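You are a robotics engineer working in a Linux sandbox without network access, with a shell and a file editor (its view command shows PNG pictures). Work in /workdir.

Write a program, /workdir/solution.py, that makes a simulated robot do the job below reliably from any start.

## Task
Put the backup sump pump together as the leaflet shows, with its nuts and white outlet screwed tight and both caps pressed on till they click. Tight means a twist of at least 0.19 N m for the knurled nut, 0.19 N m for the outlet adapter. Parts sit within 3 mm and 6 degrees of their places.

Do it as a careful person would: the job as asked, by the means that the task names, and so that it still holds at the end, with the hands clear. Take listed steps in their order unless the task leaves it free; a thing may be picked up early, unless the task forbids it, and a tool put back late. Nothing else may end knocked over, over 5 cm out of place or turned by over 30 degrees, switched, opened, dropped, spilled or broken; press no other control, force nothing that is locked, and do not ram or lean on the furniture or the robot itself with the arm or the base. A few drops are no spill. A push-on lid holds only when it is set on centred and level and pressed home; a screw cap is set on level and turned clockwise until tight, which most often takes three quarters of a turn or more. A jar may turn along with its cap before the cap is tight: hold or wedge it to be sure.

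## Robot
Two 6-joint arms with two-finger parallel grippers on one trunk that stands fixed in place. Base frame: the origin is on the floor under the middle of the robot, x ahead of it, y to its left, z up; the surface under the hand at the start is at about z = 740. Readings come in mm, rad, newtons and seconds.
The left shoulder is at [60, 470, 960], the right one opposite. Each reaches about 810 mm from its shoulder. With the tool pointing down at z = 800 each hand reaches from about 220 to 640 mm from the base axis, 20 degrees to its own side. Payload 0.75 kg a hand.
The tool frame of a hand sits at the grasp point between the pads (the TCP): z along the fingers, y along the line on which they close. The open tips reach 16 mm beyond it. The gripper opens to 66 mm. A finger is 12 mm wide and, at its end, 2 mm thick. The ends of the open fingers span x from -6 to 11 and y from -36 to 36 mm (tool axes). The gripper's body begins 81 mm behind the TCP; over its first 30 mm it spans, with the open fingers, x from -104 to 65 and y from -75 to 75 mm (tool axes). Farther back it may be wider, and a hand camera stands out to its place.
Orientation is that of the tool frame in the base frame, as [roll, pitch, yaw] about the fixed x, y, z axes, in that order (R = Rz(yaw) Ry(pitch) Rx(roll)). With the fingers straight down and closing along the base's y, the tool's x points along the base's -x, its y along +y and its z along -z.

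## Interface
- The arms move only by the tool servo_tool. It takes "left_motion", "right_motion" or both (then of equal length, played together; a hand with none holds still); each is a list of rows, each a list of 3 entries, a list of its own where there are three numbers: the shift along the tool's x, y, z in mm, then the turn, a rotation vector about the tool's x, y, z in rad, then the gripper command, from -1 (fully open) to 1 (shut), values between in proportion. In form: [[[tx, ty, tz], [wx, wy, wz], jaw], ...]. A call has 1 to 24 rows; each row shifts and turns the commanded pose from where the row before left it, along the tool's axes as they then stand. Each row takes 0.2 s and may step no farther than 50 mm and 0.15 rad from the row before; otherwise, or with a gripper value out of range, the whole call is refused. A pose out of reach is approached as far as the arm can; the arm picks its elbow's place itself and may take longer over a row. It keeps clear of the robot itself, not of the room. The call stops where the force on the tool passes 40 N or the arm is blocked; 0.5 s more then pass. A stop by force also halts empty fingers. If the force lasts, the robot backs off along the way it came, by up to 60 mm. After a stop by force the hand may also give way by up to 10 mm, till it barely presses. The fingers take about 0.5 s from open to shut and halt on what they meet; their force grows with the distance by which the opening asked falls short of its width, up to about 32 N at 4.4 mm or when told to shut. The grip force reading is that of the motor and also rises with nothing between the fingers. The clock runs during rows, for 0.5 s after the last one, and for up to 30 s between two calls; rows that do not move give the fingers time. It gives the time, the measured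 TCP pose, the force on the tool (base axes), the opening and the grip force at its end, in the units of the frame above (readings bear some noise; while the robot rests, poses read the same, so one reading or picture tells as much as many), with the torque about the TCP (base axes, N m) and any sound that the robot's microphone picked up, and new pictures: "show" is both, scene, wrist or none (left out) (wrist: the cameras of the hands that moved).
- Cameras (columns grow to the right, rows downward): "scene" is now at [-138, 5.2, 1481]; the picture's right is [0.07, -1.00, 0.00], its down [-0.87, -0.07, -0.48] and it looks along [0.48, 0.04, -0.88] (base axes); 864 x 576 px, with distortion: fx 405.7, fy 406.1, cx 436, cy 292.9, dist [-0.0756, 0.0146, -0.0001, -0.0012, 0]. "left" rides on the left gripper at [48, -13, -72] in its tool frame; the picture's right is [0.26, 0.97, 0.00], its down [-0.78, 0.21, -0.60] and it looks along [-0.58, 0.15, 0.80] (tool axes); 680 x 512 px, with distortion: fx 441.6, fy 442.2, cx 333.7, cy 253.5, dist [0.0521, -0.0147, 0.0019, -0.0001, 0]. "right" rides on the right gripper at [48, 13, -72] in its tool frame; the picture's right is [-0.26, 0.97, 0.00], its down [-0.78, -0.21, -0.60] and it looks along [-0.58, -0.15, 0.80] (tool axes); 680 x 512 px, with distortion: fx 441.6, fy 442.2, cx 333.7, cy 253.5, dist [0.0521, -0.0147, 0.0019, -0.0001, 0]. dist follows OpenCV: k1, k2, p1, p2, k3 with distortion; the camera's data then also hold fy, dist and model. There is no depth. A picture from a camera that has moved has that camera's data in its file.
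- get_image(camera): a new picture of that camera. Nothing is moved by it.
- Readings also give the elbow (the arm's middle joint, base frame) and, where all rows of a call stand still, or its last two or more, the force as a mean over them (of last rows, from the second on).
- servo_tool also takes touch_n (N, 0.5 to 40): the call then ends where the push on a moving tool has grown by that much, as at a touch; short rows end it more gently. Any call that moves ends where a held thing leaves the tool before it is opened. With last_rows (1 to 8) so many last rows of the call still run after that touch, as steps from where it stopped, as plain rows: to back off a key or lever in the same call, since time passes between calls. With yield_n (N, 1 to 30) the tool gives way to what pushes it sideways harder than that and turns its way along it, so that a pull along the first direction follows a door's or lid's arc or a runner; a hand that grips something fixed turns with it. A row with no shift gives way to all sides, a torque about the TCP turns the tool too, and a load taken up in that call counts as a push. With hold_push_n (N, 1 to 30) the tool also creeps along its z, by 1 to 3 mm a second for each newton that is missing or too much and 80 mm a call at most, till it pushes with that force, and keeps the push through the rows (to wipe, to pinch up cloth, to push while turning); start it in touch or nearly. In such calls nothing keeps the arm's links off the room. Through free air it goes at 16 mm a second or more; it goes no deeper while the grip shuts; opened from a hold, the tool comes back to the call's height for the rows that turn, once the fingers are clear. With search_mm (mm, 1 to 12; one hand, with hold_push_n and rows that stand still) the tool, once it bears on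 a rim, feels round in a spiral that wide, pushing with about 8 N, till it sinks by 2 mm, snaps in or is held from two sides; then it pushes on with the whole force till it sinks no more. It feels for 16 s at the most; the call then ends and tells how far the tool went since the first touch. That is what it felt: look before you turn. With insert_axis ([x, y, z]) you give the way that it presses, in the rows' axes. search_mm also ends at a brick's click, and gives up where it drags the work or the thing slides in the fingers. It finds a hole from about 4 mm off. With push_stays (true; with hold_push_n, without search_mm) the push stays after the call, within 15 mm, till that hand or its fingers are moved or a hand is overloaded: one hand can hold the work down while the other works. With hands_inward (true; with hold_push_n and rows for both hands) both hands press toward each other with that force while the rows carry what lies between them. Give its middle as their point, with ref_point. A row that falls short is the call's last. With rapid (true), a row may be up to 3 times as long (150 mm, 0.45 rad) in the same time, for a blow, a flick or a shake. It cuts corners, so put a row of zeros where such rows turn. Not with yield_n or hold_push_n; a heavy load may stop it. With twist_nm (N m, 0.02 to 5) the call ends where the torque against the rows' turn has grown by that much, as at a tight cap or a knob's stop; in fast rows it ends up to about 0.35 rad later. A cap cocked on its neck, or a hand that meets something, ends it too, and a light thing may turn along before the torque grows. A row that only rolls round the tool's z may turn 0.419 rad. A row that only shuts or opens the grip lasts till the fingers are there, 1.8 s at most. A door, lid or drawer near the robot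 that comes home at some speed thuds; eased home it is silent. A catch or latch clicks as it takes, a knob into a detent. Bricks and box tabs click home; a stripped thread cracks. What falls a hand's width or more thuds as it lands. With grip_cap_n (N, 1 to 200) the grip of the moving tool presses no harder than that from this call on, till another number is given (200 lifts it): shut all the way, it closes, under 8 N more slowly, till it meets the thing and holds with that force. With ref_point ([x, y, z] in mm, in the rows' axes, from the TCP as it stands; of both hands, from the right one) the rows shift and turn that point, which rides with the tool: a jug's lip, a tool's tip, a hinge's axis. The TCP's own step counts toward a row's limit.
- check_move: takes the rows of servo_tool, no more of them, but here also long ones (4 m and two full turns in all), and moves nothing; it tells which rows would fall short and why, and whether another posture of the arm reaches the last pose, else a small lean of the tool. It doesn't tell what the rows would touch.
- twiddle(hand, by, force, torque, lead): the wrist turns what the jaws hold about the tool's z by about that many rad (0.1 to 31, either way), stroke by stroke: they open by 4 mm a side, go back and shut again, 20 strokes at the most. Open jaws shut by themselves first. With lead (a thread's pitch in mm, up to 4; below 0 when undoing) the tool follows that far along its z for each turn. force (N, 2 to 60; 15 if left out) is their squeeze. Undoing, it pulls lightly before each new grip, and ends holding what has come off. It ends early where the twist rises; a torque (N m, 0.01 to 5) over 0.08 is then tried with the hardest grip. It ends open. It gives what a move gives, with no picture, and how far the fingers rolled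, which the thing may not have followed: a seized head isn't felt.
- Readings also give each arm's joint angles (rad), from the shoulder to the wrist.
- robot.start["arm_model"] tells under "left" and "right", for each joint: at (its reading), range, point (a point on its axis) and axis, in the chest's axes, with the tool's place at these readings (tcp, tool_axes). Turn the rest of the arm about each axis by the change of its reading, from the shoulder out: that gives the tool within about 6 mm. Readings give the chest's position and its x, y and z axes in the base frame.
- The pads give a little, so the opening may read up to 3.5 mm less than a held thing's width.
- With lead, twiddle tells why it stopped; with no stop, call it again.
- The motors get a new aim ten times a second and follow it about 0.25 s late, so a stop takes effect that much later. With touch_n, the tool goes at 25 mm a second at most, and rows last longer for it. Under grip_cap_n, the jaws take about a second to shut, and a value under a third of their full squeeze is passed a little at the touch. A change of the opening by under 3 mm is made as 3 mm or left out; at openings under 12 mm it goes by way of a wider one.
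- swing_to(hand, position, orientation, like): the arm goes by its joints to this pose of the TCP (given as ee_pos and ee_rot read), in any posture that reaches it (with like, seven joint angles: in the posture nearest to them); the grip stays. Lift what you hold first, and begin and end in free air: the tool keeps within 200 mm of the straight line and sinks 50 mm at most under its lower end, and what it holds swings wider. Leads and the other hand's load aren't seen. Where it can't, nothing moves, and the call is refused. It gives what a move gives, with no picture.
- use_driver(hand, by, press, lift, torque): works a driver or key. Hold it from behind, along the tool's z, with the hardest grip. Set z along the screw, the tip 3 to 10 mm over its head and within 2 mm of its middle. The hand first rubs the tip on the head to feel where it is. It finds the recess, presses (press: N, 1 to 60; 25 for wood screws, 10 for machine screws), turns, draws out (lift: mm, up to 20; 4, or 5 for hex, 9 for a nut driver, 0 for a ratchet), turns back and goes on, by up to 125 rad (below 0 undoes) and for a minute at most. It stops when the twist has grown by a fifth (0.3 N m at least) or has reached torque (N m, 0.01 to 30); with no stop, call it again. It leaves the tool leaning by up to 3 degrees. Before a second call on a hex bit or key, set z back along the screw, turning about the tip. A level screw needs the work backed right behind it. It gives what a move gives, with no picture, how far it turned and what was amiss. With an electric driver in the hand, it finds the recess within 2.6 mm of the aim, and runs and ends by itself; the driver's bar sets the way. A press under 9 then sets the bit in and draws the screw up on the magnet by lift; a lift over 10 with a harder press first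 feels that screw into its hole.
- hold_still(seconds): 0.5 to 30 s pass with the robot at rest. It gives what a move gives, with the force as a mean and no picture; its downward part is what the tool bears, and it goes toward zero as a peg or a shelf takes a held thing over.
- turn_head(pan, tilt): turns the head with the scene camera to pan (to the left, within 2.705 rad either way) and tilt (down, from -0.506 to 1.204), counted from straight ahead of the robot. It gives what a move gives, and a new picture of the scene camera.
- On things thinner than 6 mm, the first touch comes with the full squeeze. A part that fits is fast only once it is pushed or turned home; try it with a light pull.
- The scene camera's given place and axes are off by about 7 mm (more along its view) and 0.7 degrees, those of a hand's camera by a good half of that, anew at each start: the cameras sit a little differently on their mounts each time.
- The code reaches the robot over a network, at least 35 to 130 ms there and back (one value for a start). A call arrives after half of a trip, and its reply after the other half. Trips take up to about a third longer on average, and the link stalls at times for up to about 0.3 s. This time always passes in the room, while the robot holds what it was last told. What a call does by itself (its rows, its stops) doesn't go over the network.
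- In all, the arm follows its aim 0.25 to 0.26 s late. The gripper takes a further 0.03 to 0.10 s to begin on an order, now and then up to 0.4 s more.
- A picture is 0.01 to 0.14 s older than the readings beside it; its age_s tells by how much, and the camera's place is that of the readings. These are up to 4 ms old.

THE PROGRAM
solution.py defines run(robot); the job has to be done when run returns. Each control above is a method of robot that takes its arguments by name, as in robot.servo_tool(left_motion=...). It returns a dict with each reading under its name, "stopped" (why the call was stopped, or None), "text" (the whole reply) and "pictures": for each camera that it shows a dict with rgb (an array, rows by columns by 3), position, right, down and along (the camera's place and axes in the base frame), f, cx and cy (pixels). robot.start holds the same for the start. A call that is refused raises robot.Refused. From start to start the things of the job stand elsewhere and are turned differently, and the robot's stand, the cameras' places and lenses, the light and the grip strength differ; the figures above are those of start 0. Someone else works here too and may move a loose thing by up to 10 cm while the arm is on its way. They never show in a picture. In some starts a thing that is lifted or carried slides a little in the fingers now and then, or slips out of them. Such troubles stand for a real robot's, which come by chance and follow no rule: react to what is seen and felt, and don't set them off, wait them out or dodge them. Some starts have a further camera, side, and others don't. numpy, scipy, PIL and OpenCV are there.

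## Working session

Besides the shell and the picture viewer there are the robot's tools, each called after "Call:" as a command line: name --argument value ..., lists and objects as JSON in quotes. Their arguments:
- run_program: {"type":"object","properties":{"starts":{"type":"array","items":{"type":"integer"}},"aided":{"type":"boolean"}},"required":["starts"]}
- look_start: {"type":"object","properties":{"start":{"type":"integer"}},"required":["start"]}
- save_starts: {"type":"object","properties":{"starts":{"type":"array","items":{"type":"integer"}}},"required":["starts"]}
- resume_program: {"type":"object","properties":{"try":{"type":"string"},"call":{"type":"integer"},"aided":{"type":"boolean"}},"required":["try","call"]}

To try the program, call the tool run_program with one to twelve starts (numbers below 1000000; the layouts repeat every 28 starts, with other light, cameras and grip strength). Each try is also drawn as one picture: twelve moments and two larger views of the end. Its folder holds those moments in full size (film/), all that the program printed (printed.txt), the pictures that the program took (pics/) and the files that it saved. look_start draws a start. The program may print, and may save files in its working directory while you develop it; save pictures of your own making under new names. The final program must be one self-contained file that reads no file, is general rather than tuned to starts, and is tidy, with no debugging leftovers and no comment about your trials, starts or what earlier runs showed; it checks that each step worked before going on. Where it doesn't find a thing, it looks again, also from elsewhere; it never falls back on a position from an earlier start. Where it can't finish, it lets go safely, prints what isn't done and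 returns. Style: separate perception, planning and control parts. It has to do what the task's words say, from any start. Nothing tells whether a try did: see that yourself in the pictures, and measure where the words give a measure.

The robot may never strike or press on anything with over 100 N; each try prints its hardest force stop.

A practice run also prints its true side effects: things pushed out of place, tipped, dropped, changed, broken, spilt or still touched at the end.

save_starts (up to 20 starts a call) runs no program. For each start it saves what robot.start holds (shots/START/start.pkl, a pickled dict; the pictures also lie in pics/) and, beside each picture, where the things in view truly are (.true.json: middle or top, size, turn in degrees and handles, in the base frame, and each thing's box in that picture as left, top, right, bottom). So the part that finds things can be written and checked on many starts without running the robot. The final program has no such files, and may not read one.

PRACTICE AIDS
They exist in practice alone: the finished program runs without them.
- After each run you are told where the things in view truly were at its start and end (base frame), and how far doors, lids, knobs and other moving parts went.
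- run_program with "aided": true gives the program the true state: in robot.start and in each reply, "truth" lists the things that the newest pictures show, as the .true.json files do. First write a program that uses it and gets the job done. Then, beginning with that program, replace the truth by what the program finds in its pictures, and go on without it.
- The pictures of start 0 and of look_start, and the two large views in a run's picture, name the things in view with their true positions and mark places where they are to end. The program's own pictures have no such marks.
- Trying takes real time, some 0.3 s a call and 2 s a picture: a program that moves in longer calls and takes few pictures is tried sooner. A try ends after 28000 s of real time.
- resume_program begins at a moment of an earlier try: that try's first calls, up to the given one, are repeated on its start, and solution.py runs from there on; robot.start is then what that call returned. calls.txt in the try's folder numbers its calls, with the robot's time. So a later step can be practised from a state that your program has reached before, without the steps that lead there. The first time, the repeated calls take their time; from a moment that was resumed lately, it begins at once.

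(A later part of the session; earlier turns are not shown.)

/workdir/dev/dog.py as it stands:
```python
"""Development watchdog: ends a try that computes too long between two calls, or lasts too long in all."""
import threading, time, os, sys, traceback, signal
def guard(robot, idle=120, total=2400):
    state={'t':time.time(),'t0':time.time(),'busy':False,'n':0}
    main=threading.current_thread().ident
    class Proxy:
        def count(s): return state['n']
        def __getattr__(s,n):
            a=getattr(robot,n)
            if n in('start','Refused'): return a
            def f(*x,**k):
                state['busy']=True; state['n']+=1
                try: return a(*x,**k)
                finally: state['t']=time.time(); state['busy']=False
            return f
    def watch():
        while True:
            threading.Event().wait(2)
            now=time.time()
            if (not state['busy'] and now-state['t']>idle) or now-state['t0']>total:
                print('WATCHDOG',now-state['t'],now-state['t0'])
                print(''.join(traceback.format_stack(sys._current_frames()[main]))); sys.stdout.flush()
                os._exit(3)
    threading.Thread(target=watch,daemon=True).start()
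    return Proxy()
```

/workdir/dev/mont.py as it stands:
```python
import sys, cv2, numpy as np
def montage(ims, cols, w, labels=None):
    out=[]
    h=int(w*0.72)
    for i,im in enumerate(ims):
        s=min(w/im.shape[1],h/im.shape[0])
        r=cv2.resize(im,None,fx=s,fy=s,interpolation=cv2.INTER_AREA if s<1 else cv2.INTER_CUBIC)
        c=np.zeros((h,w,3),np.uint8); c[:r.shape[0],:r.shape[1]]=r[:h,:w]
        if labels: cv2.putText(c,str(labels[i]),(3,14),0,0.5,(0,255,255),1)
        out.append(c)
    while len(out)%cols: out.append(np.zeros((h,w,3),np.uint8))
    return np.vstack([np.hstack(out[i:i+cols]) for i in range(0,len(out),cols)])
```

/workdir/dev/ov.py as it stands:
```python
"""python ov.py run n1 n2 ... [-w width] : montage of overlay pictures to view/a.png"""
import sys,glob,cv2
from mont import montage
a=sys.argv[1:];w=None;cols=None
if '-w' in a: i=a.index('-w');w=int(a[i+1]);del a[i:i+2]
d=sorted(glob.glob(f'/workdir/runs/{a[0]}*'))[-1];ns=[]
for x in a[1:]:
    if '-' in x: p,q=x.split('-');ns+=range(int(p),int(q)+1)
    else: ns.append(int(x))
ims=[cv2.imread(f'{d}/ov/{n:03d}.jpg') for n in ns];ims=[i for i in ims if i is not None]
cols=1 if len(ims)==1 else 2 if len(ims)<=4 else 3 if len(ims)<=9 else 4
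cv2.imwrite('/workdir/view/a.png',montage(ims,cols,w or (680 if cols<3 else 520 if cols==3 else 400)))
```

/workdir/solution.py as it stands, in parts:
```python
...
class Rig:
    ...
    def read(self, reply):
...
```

```bash
cd /workdir/dev; python ov.py 048_start16 67 274 -w 560; cp ../view/a.png /tmp/a1.png; python ov.py 048_start11 165 166 -w 560; python -c "
import cv2,numpy as np
cv2.imwrite('/workdir/view/a.png',np.vstack([cv2.imread('/tmp/a1.png'),cv2.imread('/workdir/view/a.png')]))"; grep -E "^ *(1660\.4|1654.6) +cap" ../runs/048_start16/log.txt; grep -E "^ *(959.3) +adapter" ../runs/048_start11/log.txt; W=140 ./lg 048_start11 | sed -n '/^ 959.3 SETB/,/^ 10[0-9][0-9]/p' | grep -v -E " pic |TRUE" | head -12
```

```text
1654.6         cap q0.75 c0.19 s0 n204 sh0.93
1654.6         cap q0.75 c0.19 s0 n204 sh0.93
1654.6         cap q0.75 c0.19 s0 n204 sh0.93
1654.6         cap q0.22 c0.26 s32 n217 sh0.95
1654.6         cap q0.18 c0.51 s16 n220 sh0.96
1654.6         cap q0.27 c0.45 s12 n165 sh0.94
1654.6         cap q0.23 c0.48 s9 n231 sh0.95
1654.6         cap q0.32 c0.43 s24 n162 sh0.98
1654.6         cap q0.75 c0.19 s0 n204 sh0.93
1660.4         cap q0.39 c0.18 s3 n203 sh0.93
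1660.4         cap q0.39 c0.18 s3 n203 sh0.93
1660.4         cap q0.39 c0.18 s3 n203 sh0.93
1660.4         cap q0.35 c0.18 s6 n153 sh0.95
1660.4         cap q0.26 c0.50 s8 n125 sh0.97
1660.4         cap q0.19 c0.51 s10 n209 sh0.97
1660.4         cap q0.17 c0.59 s20 n226 sh0.94
1660.4         cap q0.30 c0.51 s10 n130 sh0.97
1660.4         cap q0.40 c0.19 s3 n202 sh0.93
1660.4         cap q0.35 c0.18 s6 n153 sh0.95
 959.3         adapter q0.21 c0.51 s3 n323 sh0.78
 959.3         adapter q0.26 c0.46 s1 n312 sh0.77
 959.3         adapter q0.22 c0.48 s1 n330 sh0.77
 959.3         adapter q0.28 c0.46 s1 n310 sh0.77
 959.3 SETBACK the adapter is not seen where it should be
 961.7 search [] left 80.66 [379.4 311.8 904.2]
 978.9 search [] left 26.93 [ 360.9  202.9 1054.7]
 987.9 [real 1382] ===== adapter
 987.9   strokes left 29 0.0
 997.5   settle [-2.   1.3  0.5]
 998.6   settle [-1.6  1.1 -0.5]
 999.4   settle [-1.5  1.  -0.4]
1002.5   stroke h 6.56 angle 139.32 w 41.2 twist 0.06 lag 0.08 F [-0.1, 0.2, -9.0] off [-0.4  0.1 42.7]
1007.2   stroke h 5.71 angle 139.26 w 41.7 twist 0.13 lag 0.09 F [8.7, -8.9, -0.4] off [ 0.6 -0.  45.8]
1011.9   stroke h 4.86 angle 139.34 w 42.0 twist 0.05 lag 0.05 F [13.5, -14.6, -1.8] off [-0.6 -0.  41.8]
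1016.7   stroke h 4.01 angle 139.73 w 41.7 twist 0.06 lag 0.01 F [16.1, -16.1, -3.4] off [ 1.5 -0.3 41.1]
```

View /workdir/view/a.png

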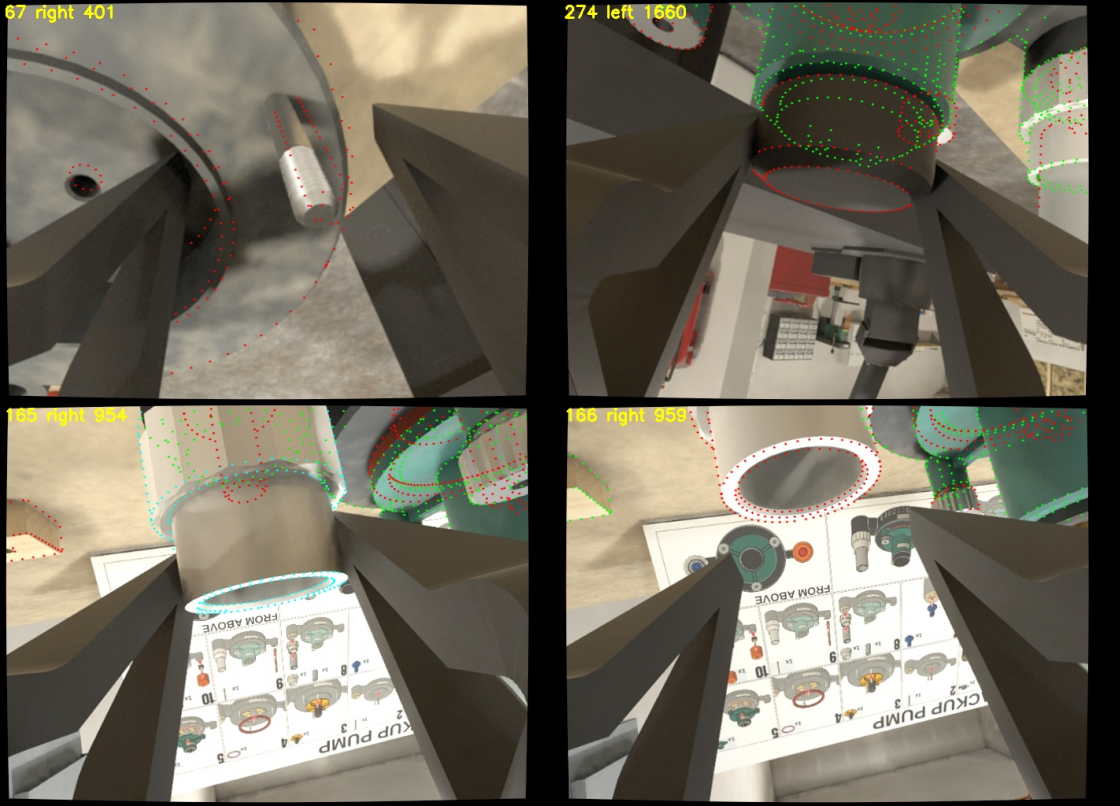

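```bash
cd /workdir; ls; cd dev; ls; wc -l src/*; cat build.py; cat y1.py
```

```text
dev
pics
runs
shots
solution.py
start0
view
__pycache__
arm0.py
ba.py
ba2.pkl
ba2.py
build.py
cams_008_start3.pkl
ck
core.py
devlib.py
dog.py
e1.py
e2.py
e3.py
e4.py
e5.py
e6.py
e7.py
e8.py
ed.py
errm.py
fitfinger.py
geo.py
kin.py
lay.py
ld.py
lg
maps.py
mont.py
mounts.pkl
old
ov.py
posed.pkl
posed.py
shapes.py
src
st.py
t1.py
t10.py
t11.py
t12.py
t13.py
t14.py
t15.py
t16.py
t17.py
t18.py
t19.py
t2.py
t20.py
t21.py
t22.py
t23.py
t24.py
t25.py
t26.py
t27.py
t28.py
t29.py
t3.py
t30.py
t31.py
t32.py
t33.py
t34.py
t35.py
t36.py
t37.py
t38.py
t39.py
t4.py
t40.py
t41.py
t42.py
t43.py
t44.py
t45.py
t46.py
t47.py
t48.py
t49.py
t5.py
t50.py
t51.py
t52.py
t6.py
t7.py
t8.py
t9.py
tones.pkl
topv.py
vis.py
x1.py
x2.py
x3.py
x4.py
x5.py
x6.py
x7.py
x8.py
y1.py
y2.py
y3.py
y4.py
y5.py
y6.py
    17 src/00_head.py
   192 src/10_geometry.py
   170 src/20_parts.py
   319 src/30_vision.py
   386 src/40_world.py
   221 src/45_bench.py
   574 src/50_plan.py
   183 src/60_control.py
   320 src/70_skills.py
   387 src/80_job.py
  2769 total
"""python build.py [devscript|-]: joins src/*.py. With a dev script, that and devlib are appended to ../solution.py; '-' writes the final file."""
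import sys,glob,re
txt=''.join(open(f).read() for f in sorted(glob.glob('/workdir/dev/src/*.py')))
open('/workdir/dev/core.py','w').write(txt+'\n\ndef note(*a): pass\ndef snap(*a): pass\ndef mark(*a): pass\ndef tell(*a): pass\ndef hear(*a): pass\ndef drive_log(*a): pass\n')
if len(sys.argv)>1:
    if sys.argv[1]=='-': txt=''.join(l for l in txt.splitlines(True) if not re.match(r'\s*(note|snap|tell|mark)\(',l) and not l.rstrip().endswith('# dev'))
    else: txt+='\n\n'+open('/workdir/dev/devlib.py').read()+'\n\n'+open(sys.argv[1]).read()
    open('/workdir/solution.py','w').write(txt)
def run(robot):
    robot=guard(robot,idle=400,total=4200)
    w,extra=begin(robot);steps=w.steps()
    first=extra.get('i',0)
    try:
        for i in range(first,len(steps)):
            s=steps[i];w.persist(*s);checkpoint(w,s[0].__name__+' '+(SEATS[s[1]].name if s[1:] else ''),i=i+1)
    except DeadEnd as e: note('GIVEN UP',e);print('given up',e)
    w.withdraw()
    note('== end')
```

```bash
cd /workdir/dev; python build.py y1.py && python -c "import ast;ast.parse(open('/workdir/solution.py').read());print('ok')"; cat devlib.py
```

```text
ok
"""Development helpers, put in front of a dev script."""
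import sys,pickle,time,os,json,re; sys.path.insert(0,'/workdir/dev')
from dog import guard
from lay import things as true_things
np.set_printoptions(precision=1,suppress=True,linewidth=200,legacy='1.25')
SHORT={'pump housing':'housing','impeller shaft':'shaft','impeller':'impeller','seal ring':'ring','pump motor':'motor','check poppet':'poppet','riser pipe':'riser','float rod':'rod','float bumper':'bumper','float':'float','knurled nut':'nut','terminal cap':'cap','outlet adapter':'adapter','float stop':'stop'}
DEV={'n':0,'log':None,'w':None,'t0':time.time()}
def note(*a):
    if DEV['log'] is None: DEV['log']=open('log.txt','w')
    w=DEV['w'];c=w.rig.reply.get('clock',0) if w else 0
    print('%6.1f'%c,*(['[real %d]'%(time.time()-DEV['t0'])] if str(a[0]).startswith(('==','CHECK')) else []),*[round(x,2) if isinstance(x,float) else x for x in a],file=DEV['log'],flush=True)
def true_pose(t):
    n=SHORT[t['name']];off={'housing':(6,0),'motor':(0,10.2)}.get(n,(0,0));M=shift(t['centre'])@turn(Z,np.radians(t['yaw']))@shift((-off[0],-off[1],-SHAPES[n].height/2))
    if t['tilt']==0: M[2,3]=t['foot_top_z'][0]
    return M
def hear(r):
    for l in r['text'].split('\n'):
        if re.search('sound|click|thud|crack|heard',l): note('  HEARD',l[:150])
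def snap(w,hand,pic,seen,regained=()):
    DEV['n']+=1;os.makedirs('ov',exist_ok=True)
    im=np.ascontiguousarray((255*(pic.rgb[...,::-1]/255.)**.75).astype(np.uint8));sc=w.world.scene(hand);kn=w.world.known()
    for k,(sh,M) in enumerate(sc):
        if M[2,3]<-50: continue
        try: uv=visible_edges(pic,sh,M,[])[1]
        except Exception: continue
        for p in uv[::2]: cv2.circle(im,tuple(np.rint(p*4).astype(int)),3,(0,255,0) if kn[k] in seen else (255,255,0) if kn[k] in regained else (0,0,255),-1,cv2.LINE_AA,2)
    cv2.putText(im,'%d %s %.0f'%(DEV['n'],hand,w.rig.reply['clock']),(5,22),0,.7,(0,255,255),2)
    cv2.imwrite('ov/%03d.jpg'%DEV['n'],im)
    if regained: note('  REGAINED',*[t.name for t in regained])
    note('    pic',DEV['n'],hand,'seen',*[t.name for t in seen],'| miss',*[f'{t.name}{t.misses}' for t in kn if t.misses])
def tell(w,*names):
    T=w.rig.reply.get('truth') or []
    H=[t for t in T if t['name']=='pump housing'];B=inverse(true_pose(H[0])) if H else np.eye(4)
    for t in T:
        if SHORT.get(t['name']) in names and (not H or norm((B@true_pose(t))[:2,3])<140): note('   TRUE',t['name'],'in housing' if H else 'base',(B@true_pose(t))[:3,3],'foot',t['foot_top_z'],'tilt',t['tilt'],'yaw',t['yaw'])
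def layout_of(robot):
    c=[t['centre'] for t in robot.start['truth']]
    return max(range(28),key=lambda s:sum(t['centre'] in c for t in true_things(s)))
def dump_world(W):
    idx=lambda c: None if c is None else c.hand if isinstance(c,ArmModel) else W.things.index(c)
    return dict(cov=W.covariance.copy(),arms={h:{k:v for k,v in a.__dict__.items() if k!='window'} for h,a in W.arms.items()},
                things=[dict({k:v for k,v in t.__dict__.items() if k not in('shape','carrier')},carrier=idx(t.carrier),haunt=t.haunt and (idx(t.haunt[0]),t.haunt[1])) for t in W.things])
def load_world(W,d):
    W.covariance=d['cov'].copy()
    for h,a in W.arms.items(): a.__dict__.update(d['arms'][h]);a.errors=a.errors.copy()
    for t,e in zip(W.things,d['things']):
        t.__dict__.update(e);c=e['carrier'];t.carrier=None if c is None else W.arms[c] if isinstance(c,str) else W.things[c];t.haunt=t.haunt and (W.things[t.haunt[0]],t.haunt[1])
def mark(w,hand,pic):
    os.makedirs('ov',exist_ok=True)
    pickle.dump((hand,dict(pic.data,rgb=cv2.imencode('.png',np.ascontiguousarray(pic.data['rgb']))[1]),dump_world(w.world),w.rig.reply.get('truth')),open('ov/%03d.pkl'%(DEV['n']+1),'wb'))
def key_of(r): return '%.1f_%.0f_%.0f'%(r['clock'],r['left_ee_pos'][1]*10,r['right_ee_pos'][1]*10)
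def checkpoint(w,label,**extra):
    """Takes a hold_still call as a point to resume from."""
    w.rig.read(w.rig.robot.hold_still(seconds=0.5));os.makedirs('/workdir/dev/ck',exist_ok=True)
    plain={k:v for k,v in w.__dict__.items() if isinstance(v,(int,float,str,np.ndarray,tuple,set))}
    pickle.dump(dict(world=dump_world(w.world),bench=w.bench.__dict__,drives={h:d.__dict__ for h,d in w.rig.drives.items()},plain=plain,extra=extra,parts={k:w.world.things.index(t) for k,t in w.parts.items()},
                     windows={h:dict(a.window.data) for h,a in w.arms.items()},calls=w.rig.robot.count()+DEV.get('calls',0)),open('/workdir/dev/ck/%s.pkl'%key_of(w.rig.reply),'wb'))
    note('CHECKPOINT',label,'call',w.rig.robot.count()+DEV.get('calls',0),key_of(w.rig.reply))
def restore(w,key):
    key=min((f[:-4] for f in os.listdir('/workdir/dev/ck')),key=lambda k:norm((np.array(k.split('_'),float)-np.array(key.split('_'),float))*(100,1,1)))
    d=pickle.load(open('/workdir/dev/ck/%s.pkl'%key,'rb'));load_world(w.world,d['world']);w.bench.__dict__.update(d['bench']);w.__dict__.update(d['plain']);DEV['calls']=d['calls']
    w.parts={k:w.world.things[i] for k,i in d['parts'].items()}
    for h in SIDE:
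        w.rig.drives[h].__dict__.update(d['drives'][h]);a=w.arms[h];a.window=Picture(d['windows'][h]);a.window.hide_fingers(a.mount,OPEN)
    return d['extra']
def begin(robot,cls=None):
    w=DEV['w']=(cls or Job)(robot)
    if robot.start['clock']>0: return w,restore(w,key_of(robot.start))
    w.persist(w.survey);checkpoint(w,'survey');return w,{}
def compare(w,s):
    T=[t for t in true_things(s) if t['name'] in SHORT]
    for th in w.world.known():
        if th.name!='rack': M=min((true_pose(t) for t in T if SHORT[t['name']]==th.name),key=lambda M:norm(M[:3,3]-th.place));note('  est-true',th.name,th.place-M[:3,3],'' if th.shape.round else np.degrees(wrap(bearing(th.pose[:3,0])-bearing(M[:3,0]))))

def say(w,r,hand):
    note('  reply',r['stopped'],'|',' / '.join(l for l in r['text'].split('\n') if not l.startswith(('left_','right_','chest','clock','head'))),'F',r[hand+'_ft_force'],'M',r[hand+'_moment'],'w',r[hand+'_gripper_width'],'q',np.degrees(w.arms[hand].joints))
def drive_log(r):
    with open('drive.pkl','ab') as f: pickle.dump(r,f)
```

```bash
cd /workdir/dev; cat src/80_job.py
```

```text
# ======================================================================================
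# Control: putting the pump together
# ======================================================================================

SNUG_TWIST, TIGHT_TWIST, SURE_TWIST = 0.15, 0.215, 0.29
FINE_TURN, SHORT_TURN = 0.12, 0.42
FEELING = np.vstack([np.zeros((2, 2)), 2.0 * heading(np.radians([0, 180, 120, 300, 240, 60]))[:, :2]])


class Fitter(Handler):
    """Seats the parts, screws them tight and presses them on."""

    def site(self, seat):
        return self.world[seat.base].pose @ shift(seat.place)

    def offset(self, thing, seat):
        """Where a part's foot is, seen from its seat."""
        return spot(inverse(self.site(seat)), thing.place)

    def fetch(self, thing, seat):
        """Get a part into a hand that can bring it to its seat. Returns that hand."""
        leg = None
        self.empty_hands(but=thing)
        for _ in range(14):
            space, goal, rise = self.space(), self.site(seat) @ lift(seat.release), seat.entry + 25 - seat.release
            if not thing.in_hand:
                leg = plan_route(space, thing, goal, rise)
                hindrance = leg.cost > (60 if thing.fallen else 21) and find_hindrance(self.world, self.bench, thing, goal, rise, leg.cost)
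                if hindrance:
                    self.remove(hindrance, thing)
                elif np.isinf(leg.cost):
                    raise Setback(f'no way is found to bring the {thing.name} to its place', thing.place)
                else:
                    self.pick(leg.hand, thing, leg.hold)
                continue
            hand = thing.carrier.hand
            if leg and leg.to == 'bench':
                self.set_down(hand, thing, leg.site)
            elif (not leg or leg.to == 'goal') and best_spin(space, hand, thing, goal, rise) is not None:
                return hand
            elif thing.name in IN_RACK or leg and leg.to == 'hand':
                self.hand_over(hand, thing, delivery_costs(space, thing, goal, rise))
            else:
                self.set_aside(hand, thing)
            leg = None
        raise Setback(f'the {thing.name} does not get nearer to its place')

    def remove(self, hindrance, thing):
        """Move a part that keeps the fingers from another. One that can't stand by itself is laid down."""
        reserved = [(SHAPES['motor'], shift((*thing.middle[:2], TABLE)))]
        if hindrance.name in IN_RACK and not hindrance.fallen:
            seat = next(seat for seat in SEATS if seat.name == hindrance.name)
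            to_go = delivery_costs(self.space(), hindrance, self.site(seat), seat.entry + 25)
            leg = plan_righting(Space(self.world, self.bench, extra=reserved), hindrance, to_go, lay=True)
        else:
            leg = plan_removal(self.world, self.bench, hindrance, reserved, np.argmin(reach_to(hindrance.place)))
        if np.isinf(leg.cost):
            raise Setback(f'the {hindrance.name} cannot be taken away from the {thing.name}', thing.place)
        self.shift_part(hindrance, leg)

    def empty_hands(self, but=None):
        """Put away what the hands still hold after a setback."""
        for hand in SIDE:
            thing = self.held(hand)
            if thing and thing is not but:
                self.set_aside(hand, thing)

    def set_aside(self, hand, thing):
        """Put a held part down on a near free spot: upright if it stands by itself and the hold allows, or else on its side."""
        space = self.space()
        spots = free_spots(space, thing, lambda points: norm(points - thing.place) + reach_to(points).max(0), 20)
        upright, lying = [site @ turn(Z, bearing(thing.pose[:3, 0])) for site in spots], lying_sites(space, thing, spots[:8])
        for site in lying + upright if thing.name in IN_RACK else upright + lying:
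            if best_spin(space, hand, thing, site, 40) is not None:
                return self.set_down(hand, thing, site)
        raise Setback(f'there is no room to put the {thing.name} down')

    def holding_at(self, thing, seat, spin, height, aside=(0.0, 0.0)):
        """The tool pose that has a held part this high over its seat."""
        return self.site(seat) @ shift((*aside, height)) @ spin @ inverse(thing.local)

    def lower(self, hand, thing, seat, tool, step, entered=False):
        """Move a held part down against whatever it meets. Returns how high over its seat it is then seen.

        One that has entered its seat is not drawn out again just because it hardly shows there.
        """
        self.rig.glide(hand, tool, step, free=False, still=1, show=True)
        self.world.let_slide(thing, YIELDING)
        self.check_hold(hand, thing, hidden=entered)
        note('  lowered', self.offset(thing, seat), 'tilt', np.degrees(tilt_of(thing.pose)), self.rig.reply[hand + '_ft_force'])
        tell(self, thing.name, seat.base)
        return self.offset(thing, seat)[2]

    def insert(self, hand, thing, seat):
        """Bring a held part down into its seat, trying a little to each side if it meets a rim, and leave it there."""
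        spin = best_spin(self.space(), hand, thing, self.site(seat) @ lift(seat.release), seat.entry + 25 - seat.release)
        goal, depth = partial(self.holding_at, thing, seat, spin), max(seat.entry - 9, seat.release - 2)
        self.make_way(hand)
        self.travel(hand, goal(seat.entry + 35), show=True)
        self.check_hold(hand, thing, self.world[seat.base].with_carriers()[-1])
        thing.haunt = (self.world[seat.base], seat.place)
        for aside in FEELING:
            for height in (14, 4):
                self.rig.glide(hand, goal(seat.entry + height, aside), 8, still=1, show=True)
                self.check_hold(hand, thing)
                note('  at', self.offset(thing, seat), 'tilt', np.degrees(tilt_of(thing.pose)), aside)
            self.settle(hand, goal(seat.entry + 3, aside), thing.local[:3, 3], 0.9)
            height = self.lower(hand, thing, seat, goal(depth, aside), 4)
            if height < max(seat.entry - 3.5, seat.release + 1):
                break
        else:
            raise Setback(f'the {thing.name} does not go in', thing.place)
        if depth > seat.release - 2:
            self.lower(hand, thing, seat, goal(seat.release - 2), 6, entered=True)
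        self.leave(hand, thing, seat, spin)

    def leave(self, hand, thing, seat, spin):
        """Press a held part that has entered its seat home, unless it is to be screwed, and let it go."""
        base = self.world[seat.base]
        if seat.clicks:
            self.press(hand, 24)
        for force in () if seat.clicks or seat.pitch else (12, 20, 28):
            if self.offset(thing, seat)[2] > seat.release + 1.5:
                self.press(hand, force, show=True)
                self.world.let_slide(thing, SLIDING)
                self.check_hold(hand, thing, hidden=True)
                note('  pressed', force, self.offset(thing, seat))
        height = self.offset(thing, seat)[2]
        height = height if seat.pitch or height > seat.release + 2 else 0
        self.let_go(hand, thing, self.site(seat) @ lift(height) @ spin, spread_of(0.5, 1.2 + 0.4 * seat.release, 0.02, 0.02), base)
        if seat.pitch and abs(self.offset(thing, seat)[2] - seat.release) < 2:
            self.world.put(thing, self.site(seat) @ lift(seat.release), spread_of(0.3, 0.05, 0.01, 0.02), base)
        note('  rests', self.offset(thing, seat), 'tilt', np.degrees(tilt_of(thing.pose)))
        tell(self, thing.name, seat.base)

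    def press(self, hand, most, show=False):
        """Push down harder and harder, till something clicks or the force is the most that is given."""
        rig, arm, drive = self.rig, self.arms[hand], self.rig.drives[hand]
        clicks, bias = rig.clicks, drive.bias_for(arm.joints, -UP)
        aim = arm.joints - drive.lag(arm.joints, np.clip(bias * drive.STIFFNESS * 10, -1, 1))
        for force in np.linspace(0, most, 1 + most // 4)[1:]:
            done = rig.play(hand, [aim + bias * push for push in (force - 2, force)], still=1)
            note('  press', force, 'F', rig.reply[hand + '_ft_force'], 'tip', spot(arm.tool(), PAD_TIP), 'w', arm.width, 'clicks', rig.clicks - clicks)
            if not done or rig.clicks > clicks:
                break
        rig.ease(hand, show=show)

    def press_again(self, thing, seat):
        """Take a new hold on a part that sits too high on its seat, and press it down without lifting it."""
        leg = plan_leg(self.space(), thing, delivery_costs(self.space(thing), thing, self.site(seat), 40))
        if np.isinf(leg.cost):
            raise Setback(f'the fingers have no room to press on the {thing.name}')
        spin = turn(Z, bearing((inverse(self.site(seat)) @ thing.pose)[:3, 0]))
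        self.make_way(leg.hand)
        self.take(leg.hand, thing, leg.hold)
        self.lower(leg.hand, thing, seat, self.holding_at(thing, seat, spin, -2), 4, entered=True)
        self.leave(leg.hand, thing, seat, spin)

    def push_home(self, thing):
        """Press a part that sits on its seat down with the shut fingertips."""
        hand, hold = plan_push(self.space(thing), thing)
        if hand is None:
            raise Setback(f'the fingers have no room to press on the {thing.name}')
        self.make_way(hand)
        self.rig.drives[hand].opening = 30
        self.travel(hand, lift(35) @ thing.pose @ hold, show=True)
        self.expect(hand, thing)
        self.rig.glide(hand, lift(10) @ thing.pose @ hold, 8, still=1, show=True)
        self.expect(hand, thing)
        self.rig.play(hand, opening=0)
        self.settle(hand, lift(6) @ thing.pose @ hold, PAD_TIP, 1.0)
        self.rig.glide(hand, lift(-1) @ thing.pose @ hold, 3, free=False)
        self.press(hand, 48)
        self.rise(hand, 10)
        self.world.loosen(thing, spread_of(0.2, 3.0, 0.01, 0.01))
        self.rise(hand, 20, opening=30, still=1, show=True)
        self.expect(hand, thing)

    def run_down(self, thing, seat):
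        """Turn a part down its thread stroke by stroke, in short turns near the end, till it resists."""
        turner = Turner(self, thing, seat)
        for count in range(60):
            near = turner.height() < 0.35 + 0.45 * seat.pitch
            twist = turner.stroke(turner.sweep, SHORT_TURN if near else turner.sweep, SNUG_TWIST)
            turner.go_back(look=twist > SNUG_TWIST or count % 4 == 3)
            if near and twist > SNUG_TWIST:
                return self.rise(turner.hand, 35)
        raise Setback(f'the {thing.name} does not screw down', thing.place)

    def tighten(self, thing, seat):
        """Turn a part that has been run down, in fine steps, till it withstands the twist that makes it tight."""
        turner = Turner(self, thing, seat)
        for wanted in np.maximum(SURE_TWIST - 0.015 * np.arange(10), TIGHT_TWIST):
            twist = turner.stroke(min(turner.sweep, 6 * FINE_TURN), FINE_TURN, wanted)
            turner.go_back(look=True)
            if twist > wanted:
                self.world.pin(thing, self.offset(thing, seat)[2])
                return self.rise(turner.hand, 35)
        raise Setback(f'the {thing.name} does not get tight')


class Turner:
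    """A hand that has been brought round a screw part, to turn it in strokes."""

    def __init__(self, fitter, thing, seat):
        self.fitter, self.rig, self.thing, self.seat, self.grip = fitter, fitter.rig, thing, seat, GRIPS[thing.name]
        _, self.hand, holds = plan_stroke(fitter.space(thing), thing.name, fitter.site(seat) @ lift(2))
        if self.hand is None:
            raise Setback(f'the fingers have no room to turn the {thing.name}')
        note('  strokes', self.hand, len(holds), np.degrees(np.pi - tilt_of(holds[0])))
        self.arm, self.hold, self.sweep = fitter.arms[self.hand], holds[0], STROKE_STEP * (len(holds) - 1)
        self.top_speed = 0.42 if tilt_of(self.hold) > 3.1 else 0.2
        fitter.make_way(self.hand)
        self.rig.drives[self.hand].opening = self.grip.width + 8
        fitter.travel(self.hand, lift(30) @ self.tool(0.0), show=True)
        fitter.expect(self.hand, thing)
        self.rig.glide(self.hand, self.tool(0.0), 6, still=1, show=True)
        fitter.expect(self.hand, thing)
        fitter.settle(self.hand, self.tool(0.0), PAD_TIP, 1.0)

    def height(self):
        return np.clip(self.fitter.offset(self.thing, self.seat)[2], 0, self.seat.entry)

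    def tool(self, angles):
        return self.fitter.site(self.seat) @ lift(self.height()) @ turn(Z, -angles) @ self.hold

    def angle(self):
        """How far along the stroke the hand is."""
        return self.sweep / 2 - wrap(bearing((inverse(self.tool(self.sweep / 2) @ inverse(self.hold)) @ self.arm.tool() @ inverse(self.hold))[:3, 0]))

    def turn_to(self, end, step, **options):
        start, step = self.angle(), min(step, self.top_speed)
        path = self.arm.readings_for(self.tool(np.linspace(start, end, int(np.ceil(abs(end - start) / step)) + 1)))[0]
        return self.rig.follow(self.hand, path, rapid=step > 0.145, **options)

    def twist(self):
        """The twist in N m with which the part resists."""
        return self.rig.reply[self.hand + '_moment'] @ link_frames(self.arm.joints)[6][:3, :3] @ self.hold[2, :3]

    def stroke(self, length, piece, limit):
        """Shut the fingers and turn them clockwise piece by piece, till the twist passes a limit. Returns the last twist."""
        thing, start = self.thing, self.height()
        for count, end in enumerate(np.linspace(0, length, int(np.ceil(length / piece)) + 1)[1:]):
            done = self.turn_to(end, 0.14 if piece <= SHORT_TURN else self.top_speed, free=False, opening=None if count else 0)
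            note('  stroke', 'h', start, 'angle', np.degrees(self.angle()), 'w', self.arm.width, 'twist', self.twist(), 'lag %.2f' % (10.4 * (self.rig.drives[self.hand].aim - self.arm.joints)[5]), 'F', self.rig.reply[self.hand + '_ft_force'], 'off', spot(inverse(self.fitter.site(self.seat)) @ self.arm.tool(), (1.5, 0, 16 - self.grip.depth)))
            if not done or not self.grip.fits(self.arm.width):
                thing.local = lift(min(0, 0.5 - start)) @ thing.local
                raise Setback(f'the fingers lost the {thing.name} while turning it')
            if self.twist() > limit:
                break
        drop = np.clip(self.seat.pitch * self.angle() / (2 * np.pi), 0, start)
        thing.local = lift(-drop) @ thing.local
        self.fitter.world.loosen(thing, spread_of(0.02, 0.02, 0.002, 0))
        return self.twist()

    def go_back(self, look):
        self.turn_to(0.0, self.top_speed, opening=self.grip.width + 8, show=look)
        if look:
            self.fitter.expect(self.hand, self.thing)
            tell(self.fitter, self.thing.name, 'motor')


class Job(Fitter):
    """Goes through the leaflet step by step, and picks up again after a setback."""

    def __init__(self, robot):
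        super().__init__(robot)
        self.parts, self.clicks_before = {}, {}

    def part_for(self, index):
        """The part for a seat: of like parts, the one that is easiest to bring there."""
        if index not in self.parts:
            seat, space = SEATS[index], self.space()
            spare = [thing for thing in self.world.things if thing.name == seat.name and thing not in self.parts.values()]
            goal, rise = self.site(seat) @ lift(seat.release), seat.entry + 25 - seat.release
            self.parts[index] = spare[0] if len(spare) == 1 else min(spare, key=lambda thing: plan_route(space, thing, goal, rise).cost)
        return self.parts[index]

    def is_on(self, thing, seat):
        """Whether a part has gone into or onto its seat, if not all the way."""
        offset = self.offset(thing, seat)
        deep = offset[2] < (seat.release + 3 if seat.pitch else max(seat.entry - 3, seat.release + 3))
        return thing.carrier is self.world[seat.base] and norm(offset[:2]) < 2.5 and deep

    def is_home(self, thing, seat):
        return self.is_on(thing, seat) and (seat.pitch > 0 or self.offset(thing, seat)[2] < 2.5)

    def fit(self, index):
        seat, thing = SEATS[index], self.part_for(index)
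        note('=====', seat.name)
        clicks = self.clicks_before.setdefault(index, self.rig.clicks)
        if not self.is_on(thing, seat):
            self.insert(self.fetch(thing, seat), thing, seat)
        if not self.is_on(thing, seat):
            raise Setback(f'the {thing.name} is not on its seat', thing.place)
        if seat.clicks and (self.rig.clicks == clicks or not self.is_home(thing, seat)):
            self.push_home(thing)
        elif not self.is_home(thing, seat):
            self.press_again(thing, seat)
        if not self.is_home(thing, seat):
            raise Setback(f'the {thing.name} is not home', thing.place)
        if seat.pitch:
            self.run_down(thing, seat)
        else:
            self.world.pin(thing, self.offset(thing, seat)[2])
        thing.fixed = True

    def fasten(self, index):
        note('===== tighten', SEATS[index].name, index)
        self.tighten(self.parts[index], SEATS[index])

    def back_off(self):
        """Find out what the hands hold, and get them clear."""
        for hand, arm in self.arms.items():
            thing, drive = self.held(hand), self.rig.drives[hand]
            if thing and not GRIPS[thing.name].fits(arm.width):
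                self.world.lose(thing)
            if not self.held(hand):
                drive.bear(0.0)
                if drive.opening == 0:
                    self.rig.play(hand, opening=arm.width + 10)
            if arm.tool()[2, 3] < TABLE + 220:
                self.rise(hand, 60)

    def review(self, place=None):
        """Look anew at a place, or else at that of a loose part that has not shown lately, and find what is missing."""
        doubtful = [thing.place for thing in self.world.known() if thing.loose and thing.misses >= 2]
        for place in doubtful[:1] if place is None else [place]:
            self.bench.searched[:] = 0
            self.search(np.r_[place[:2], TABLE], least=2)
        self.search()

    def persist(self, step, *arguments):
        """Do a step, starting it anew after each setback."""
        setback = None
        for attempt in range(7):
            try:
                if setback:
                    self.back_off()
                if attempt in (3, 5):
                    self.empty_hands()
                if step != self.survey:
                    self.review(setback and setback.place)
                return step(*arguments)
            except Setback as newest:
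                note('SETBACK', newest)
                setback = newest
        raise DeadEnd(str(setback))

    def make_room(self):
        self.empty_hands()
        self.draw_near()

    def steps(self):
        """The steps of the job. Like screw parts are all run down first, and then tightened in two rounds."""
        steps = [(self.make_room,)]
        for name, group in itertools.groupby(range(len(SEATS)), lambda index: SEATS[index].name):
            group = list(group)
            steps += [(self.fit, index) for index in group]
            if SEATS[group[0]].pitch:
                steps += [(self.fasten, index) for index in group[::-1] * min(len(group), 2)]
        return steps

    def withdraw(self):
        """Put down what is held and take the hands out of the way."""
        for step in (self.back_off, self.empty_hands, *(partial(self.park, hand) for hand in SIDE)):
            try:
                step()
            except Setback as setback:
                print(f'While withdrawing: {setback}.')

    def assemble(self):
        steps = [(self.survey,)] + self.steps()
        try:
            while steps:
                self.persist(*steps[0])
                steps.pop(0)
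        except Exception as reason:
            left = dict.fromkeys(f'{step.__name__} the {SEATS[index[0]].name}' for step, *index in steps if index)
            print(f'Stopped: {reason}. Not done: {", ".join(left)}.')
        self.withdraw()


def run(robot):
    Job(robot).assemble()
```

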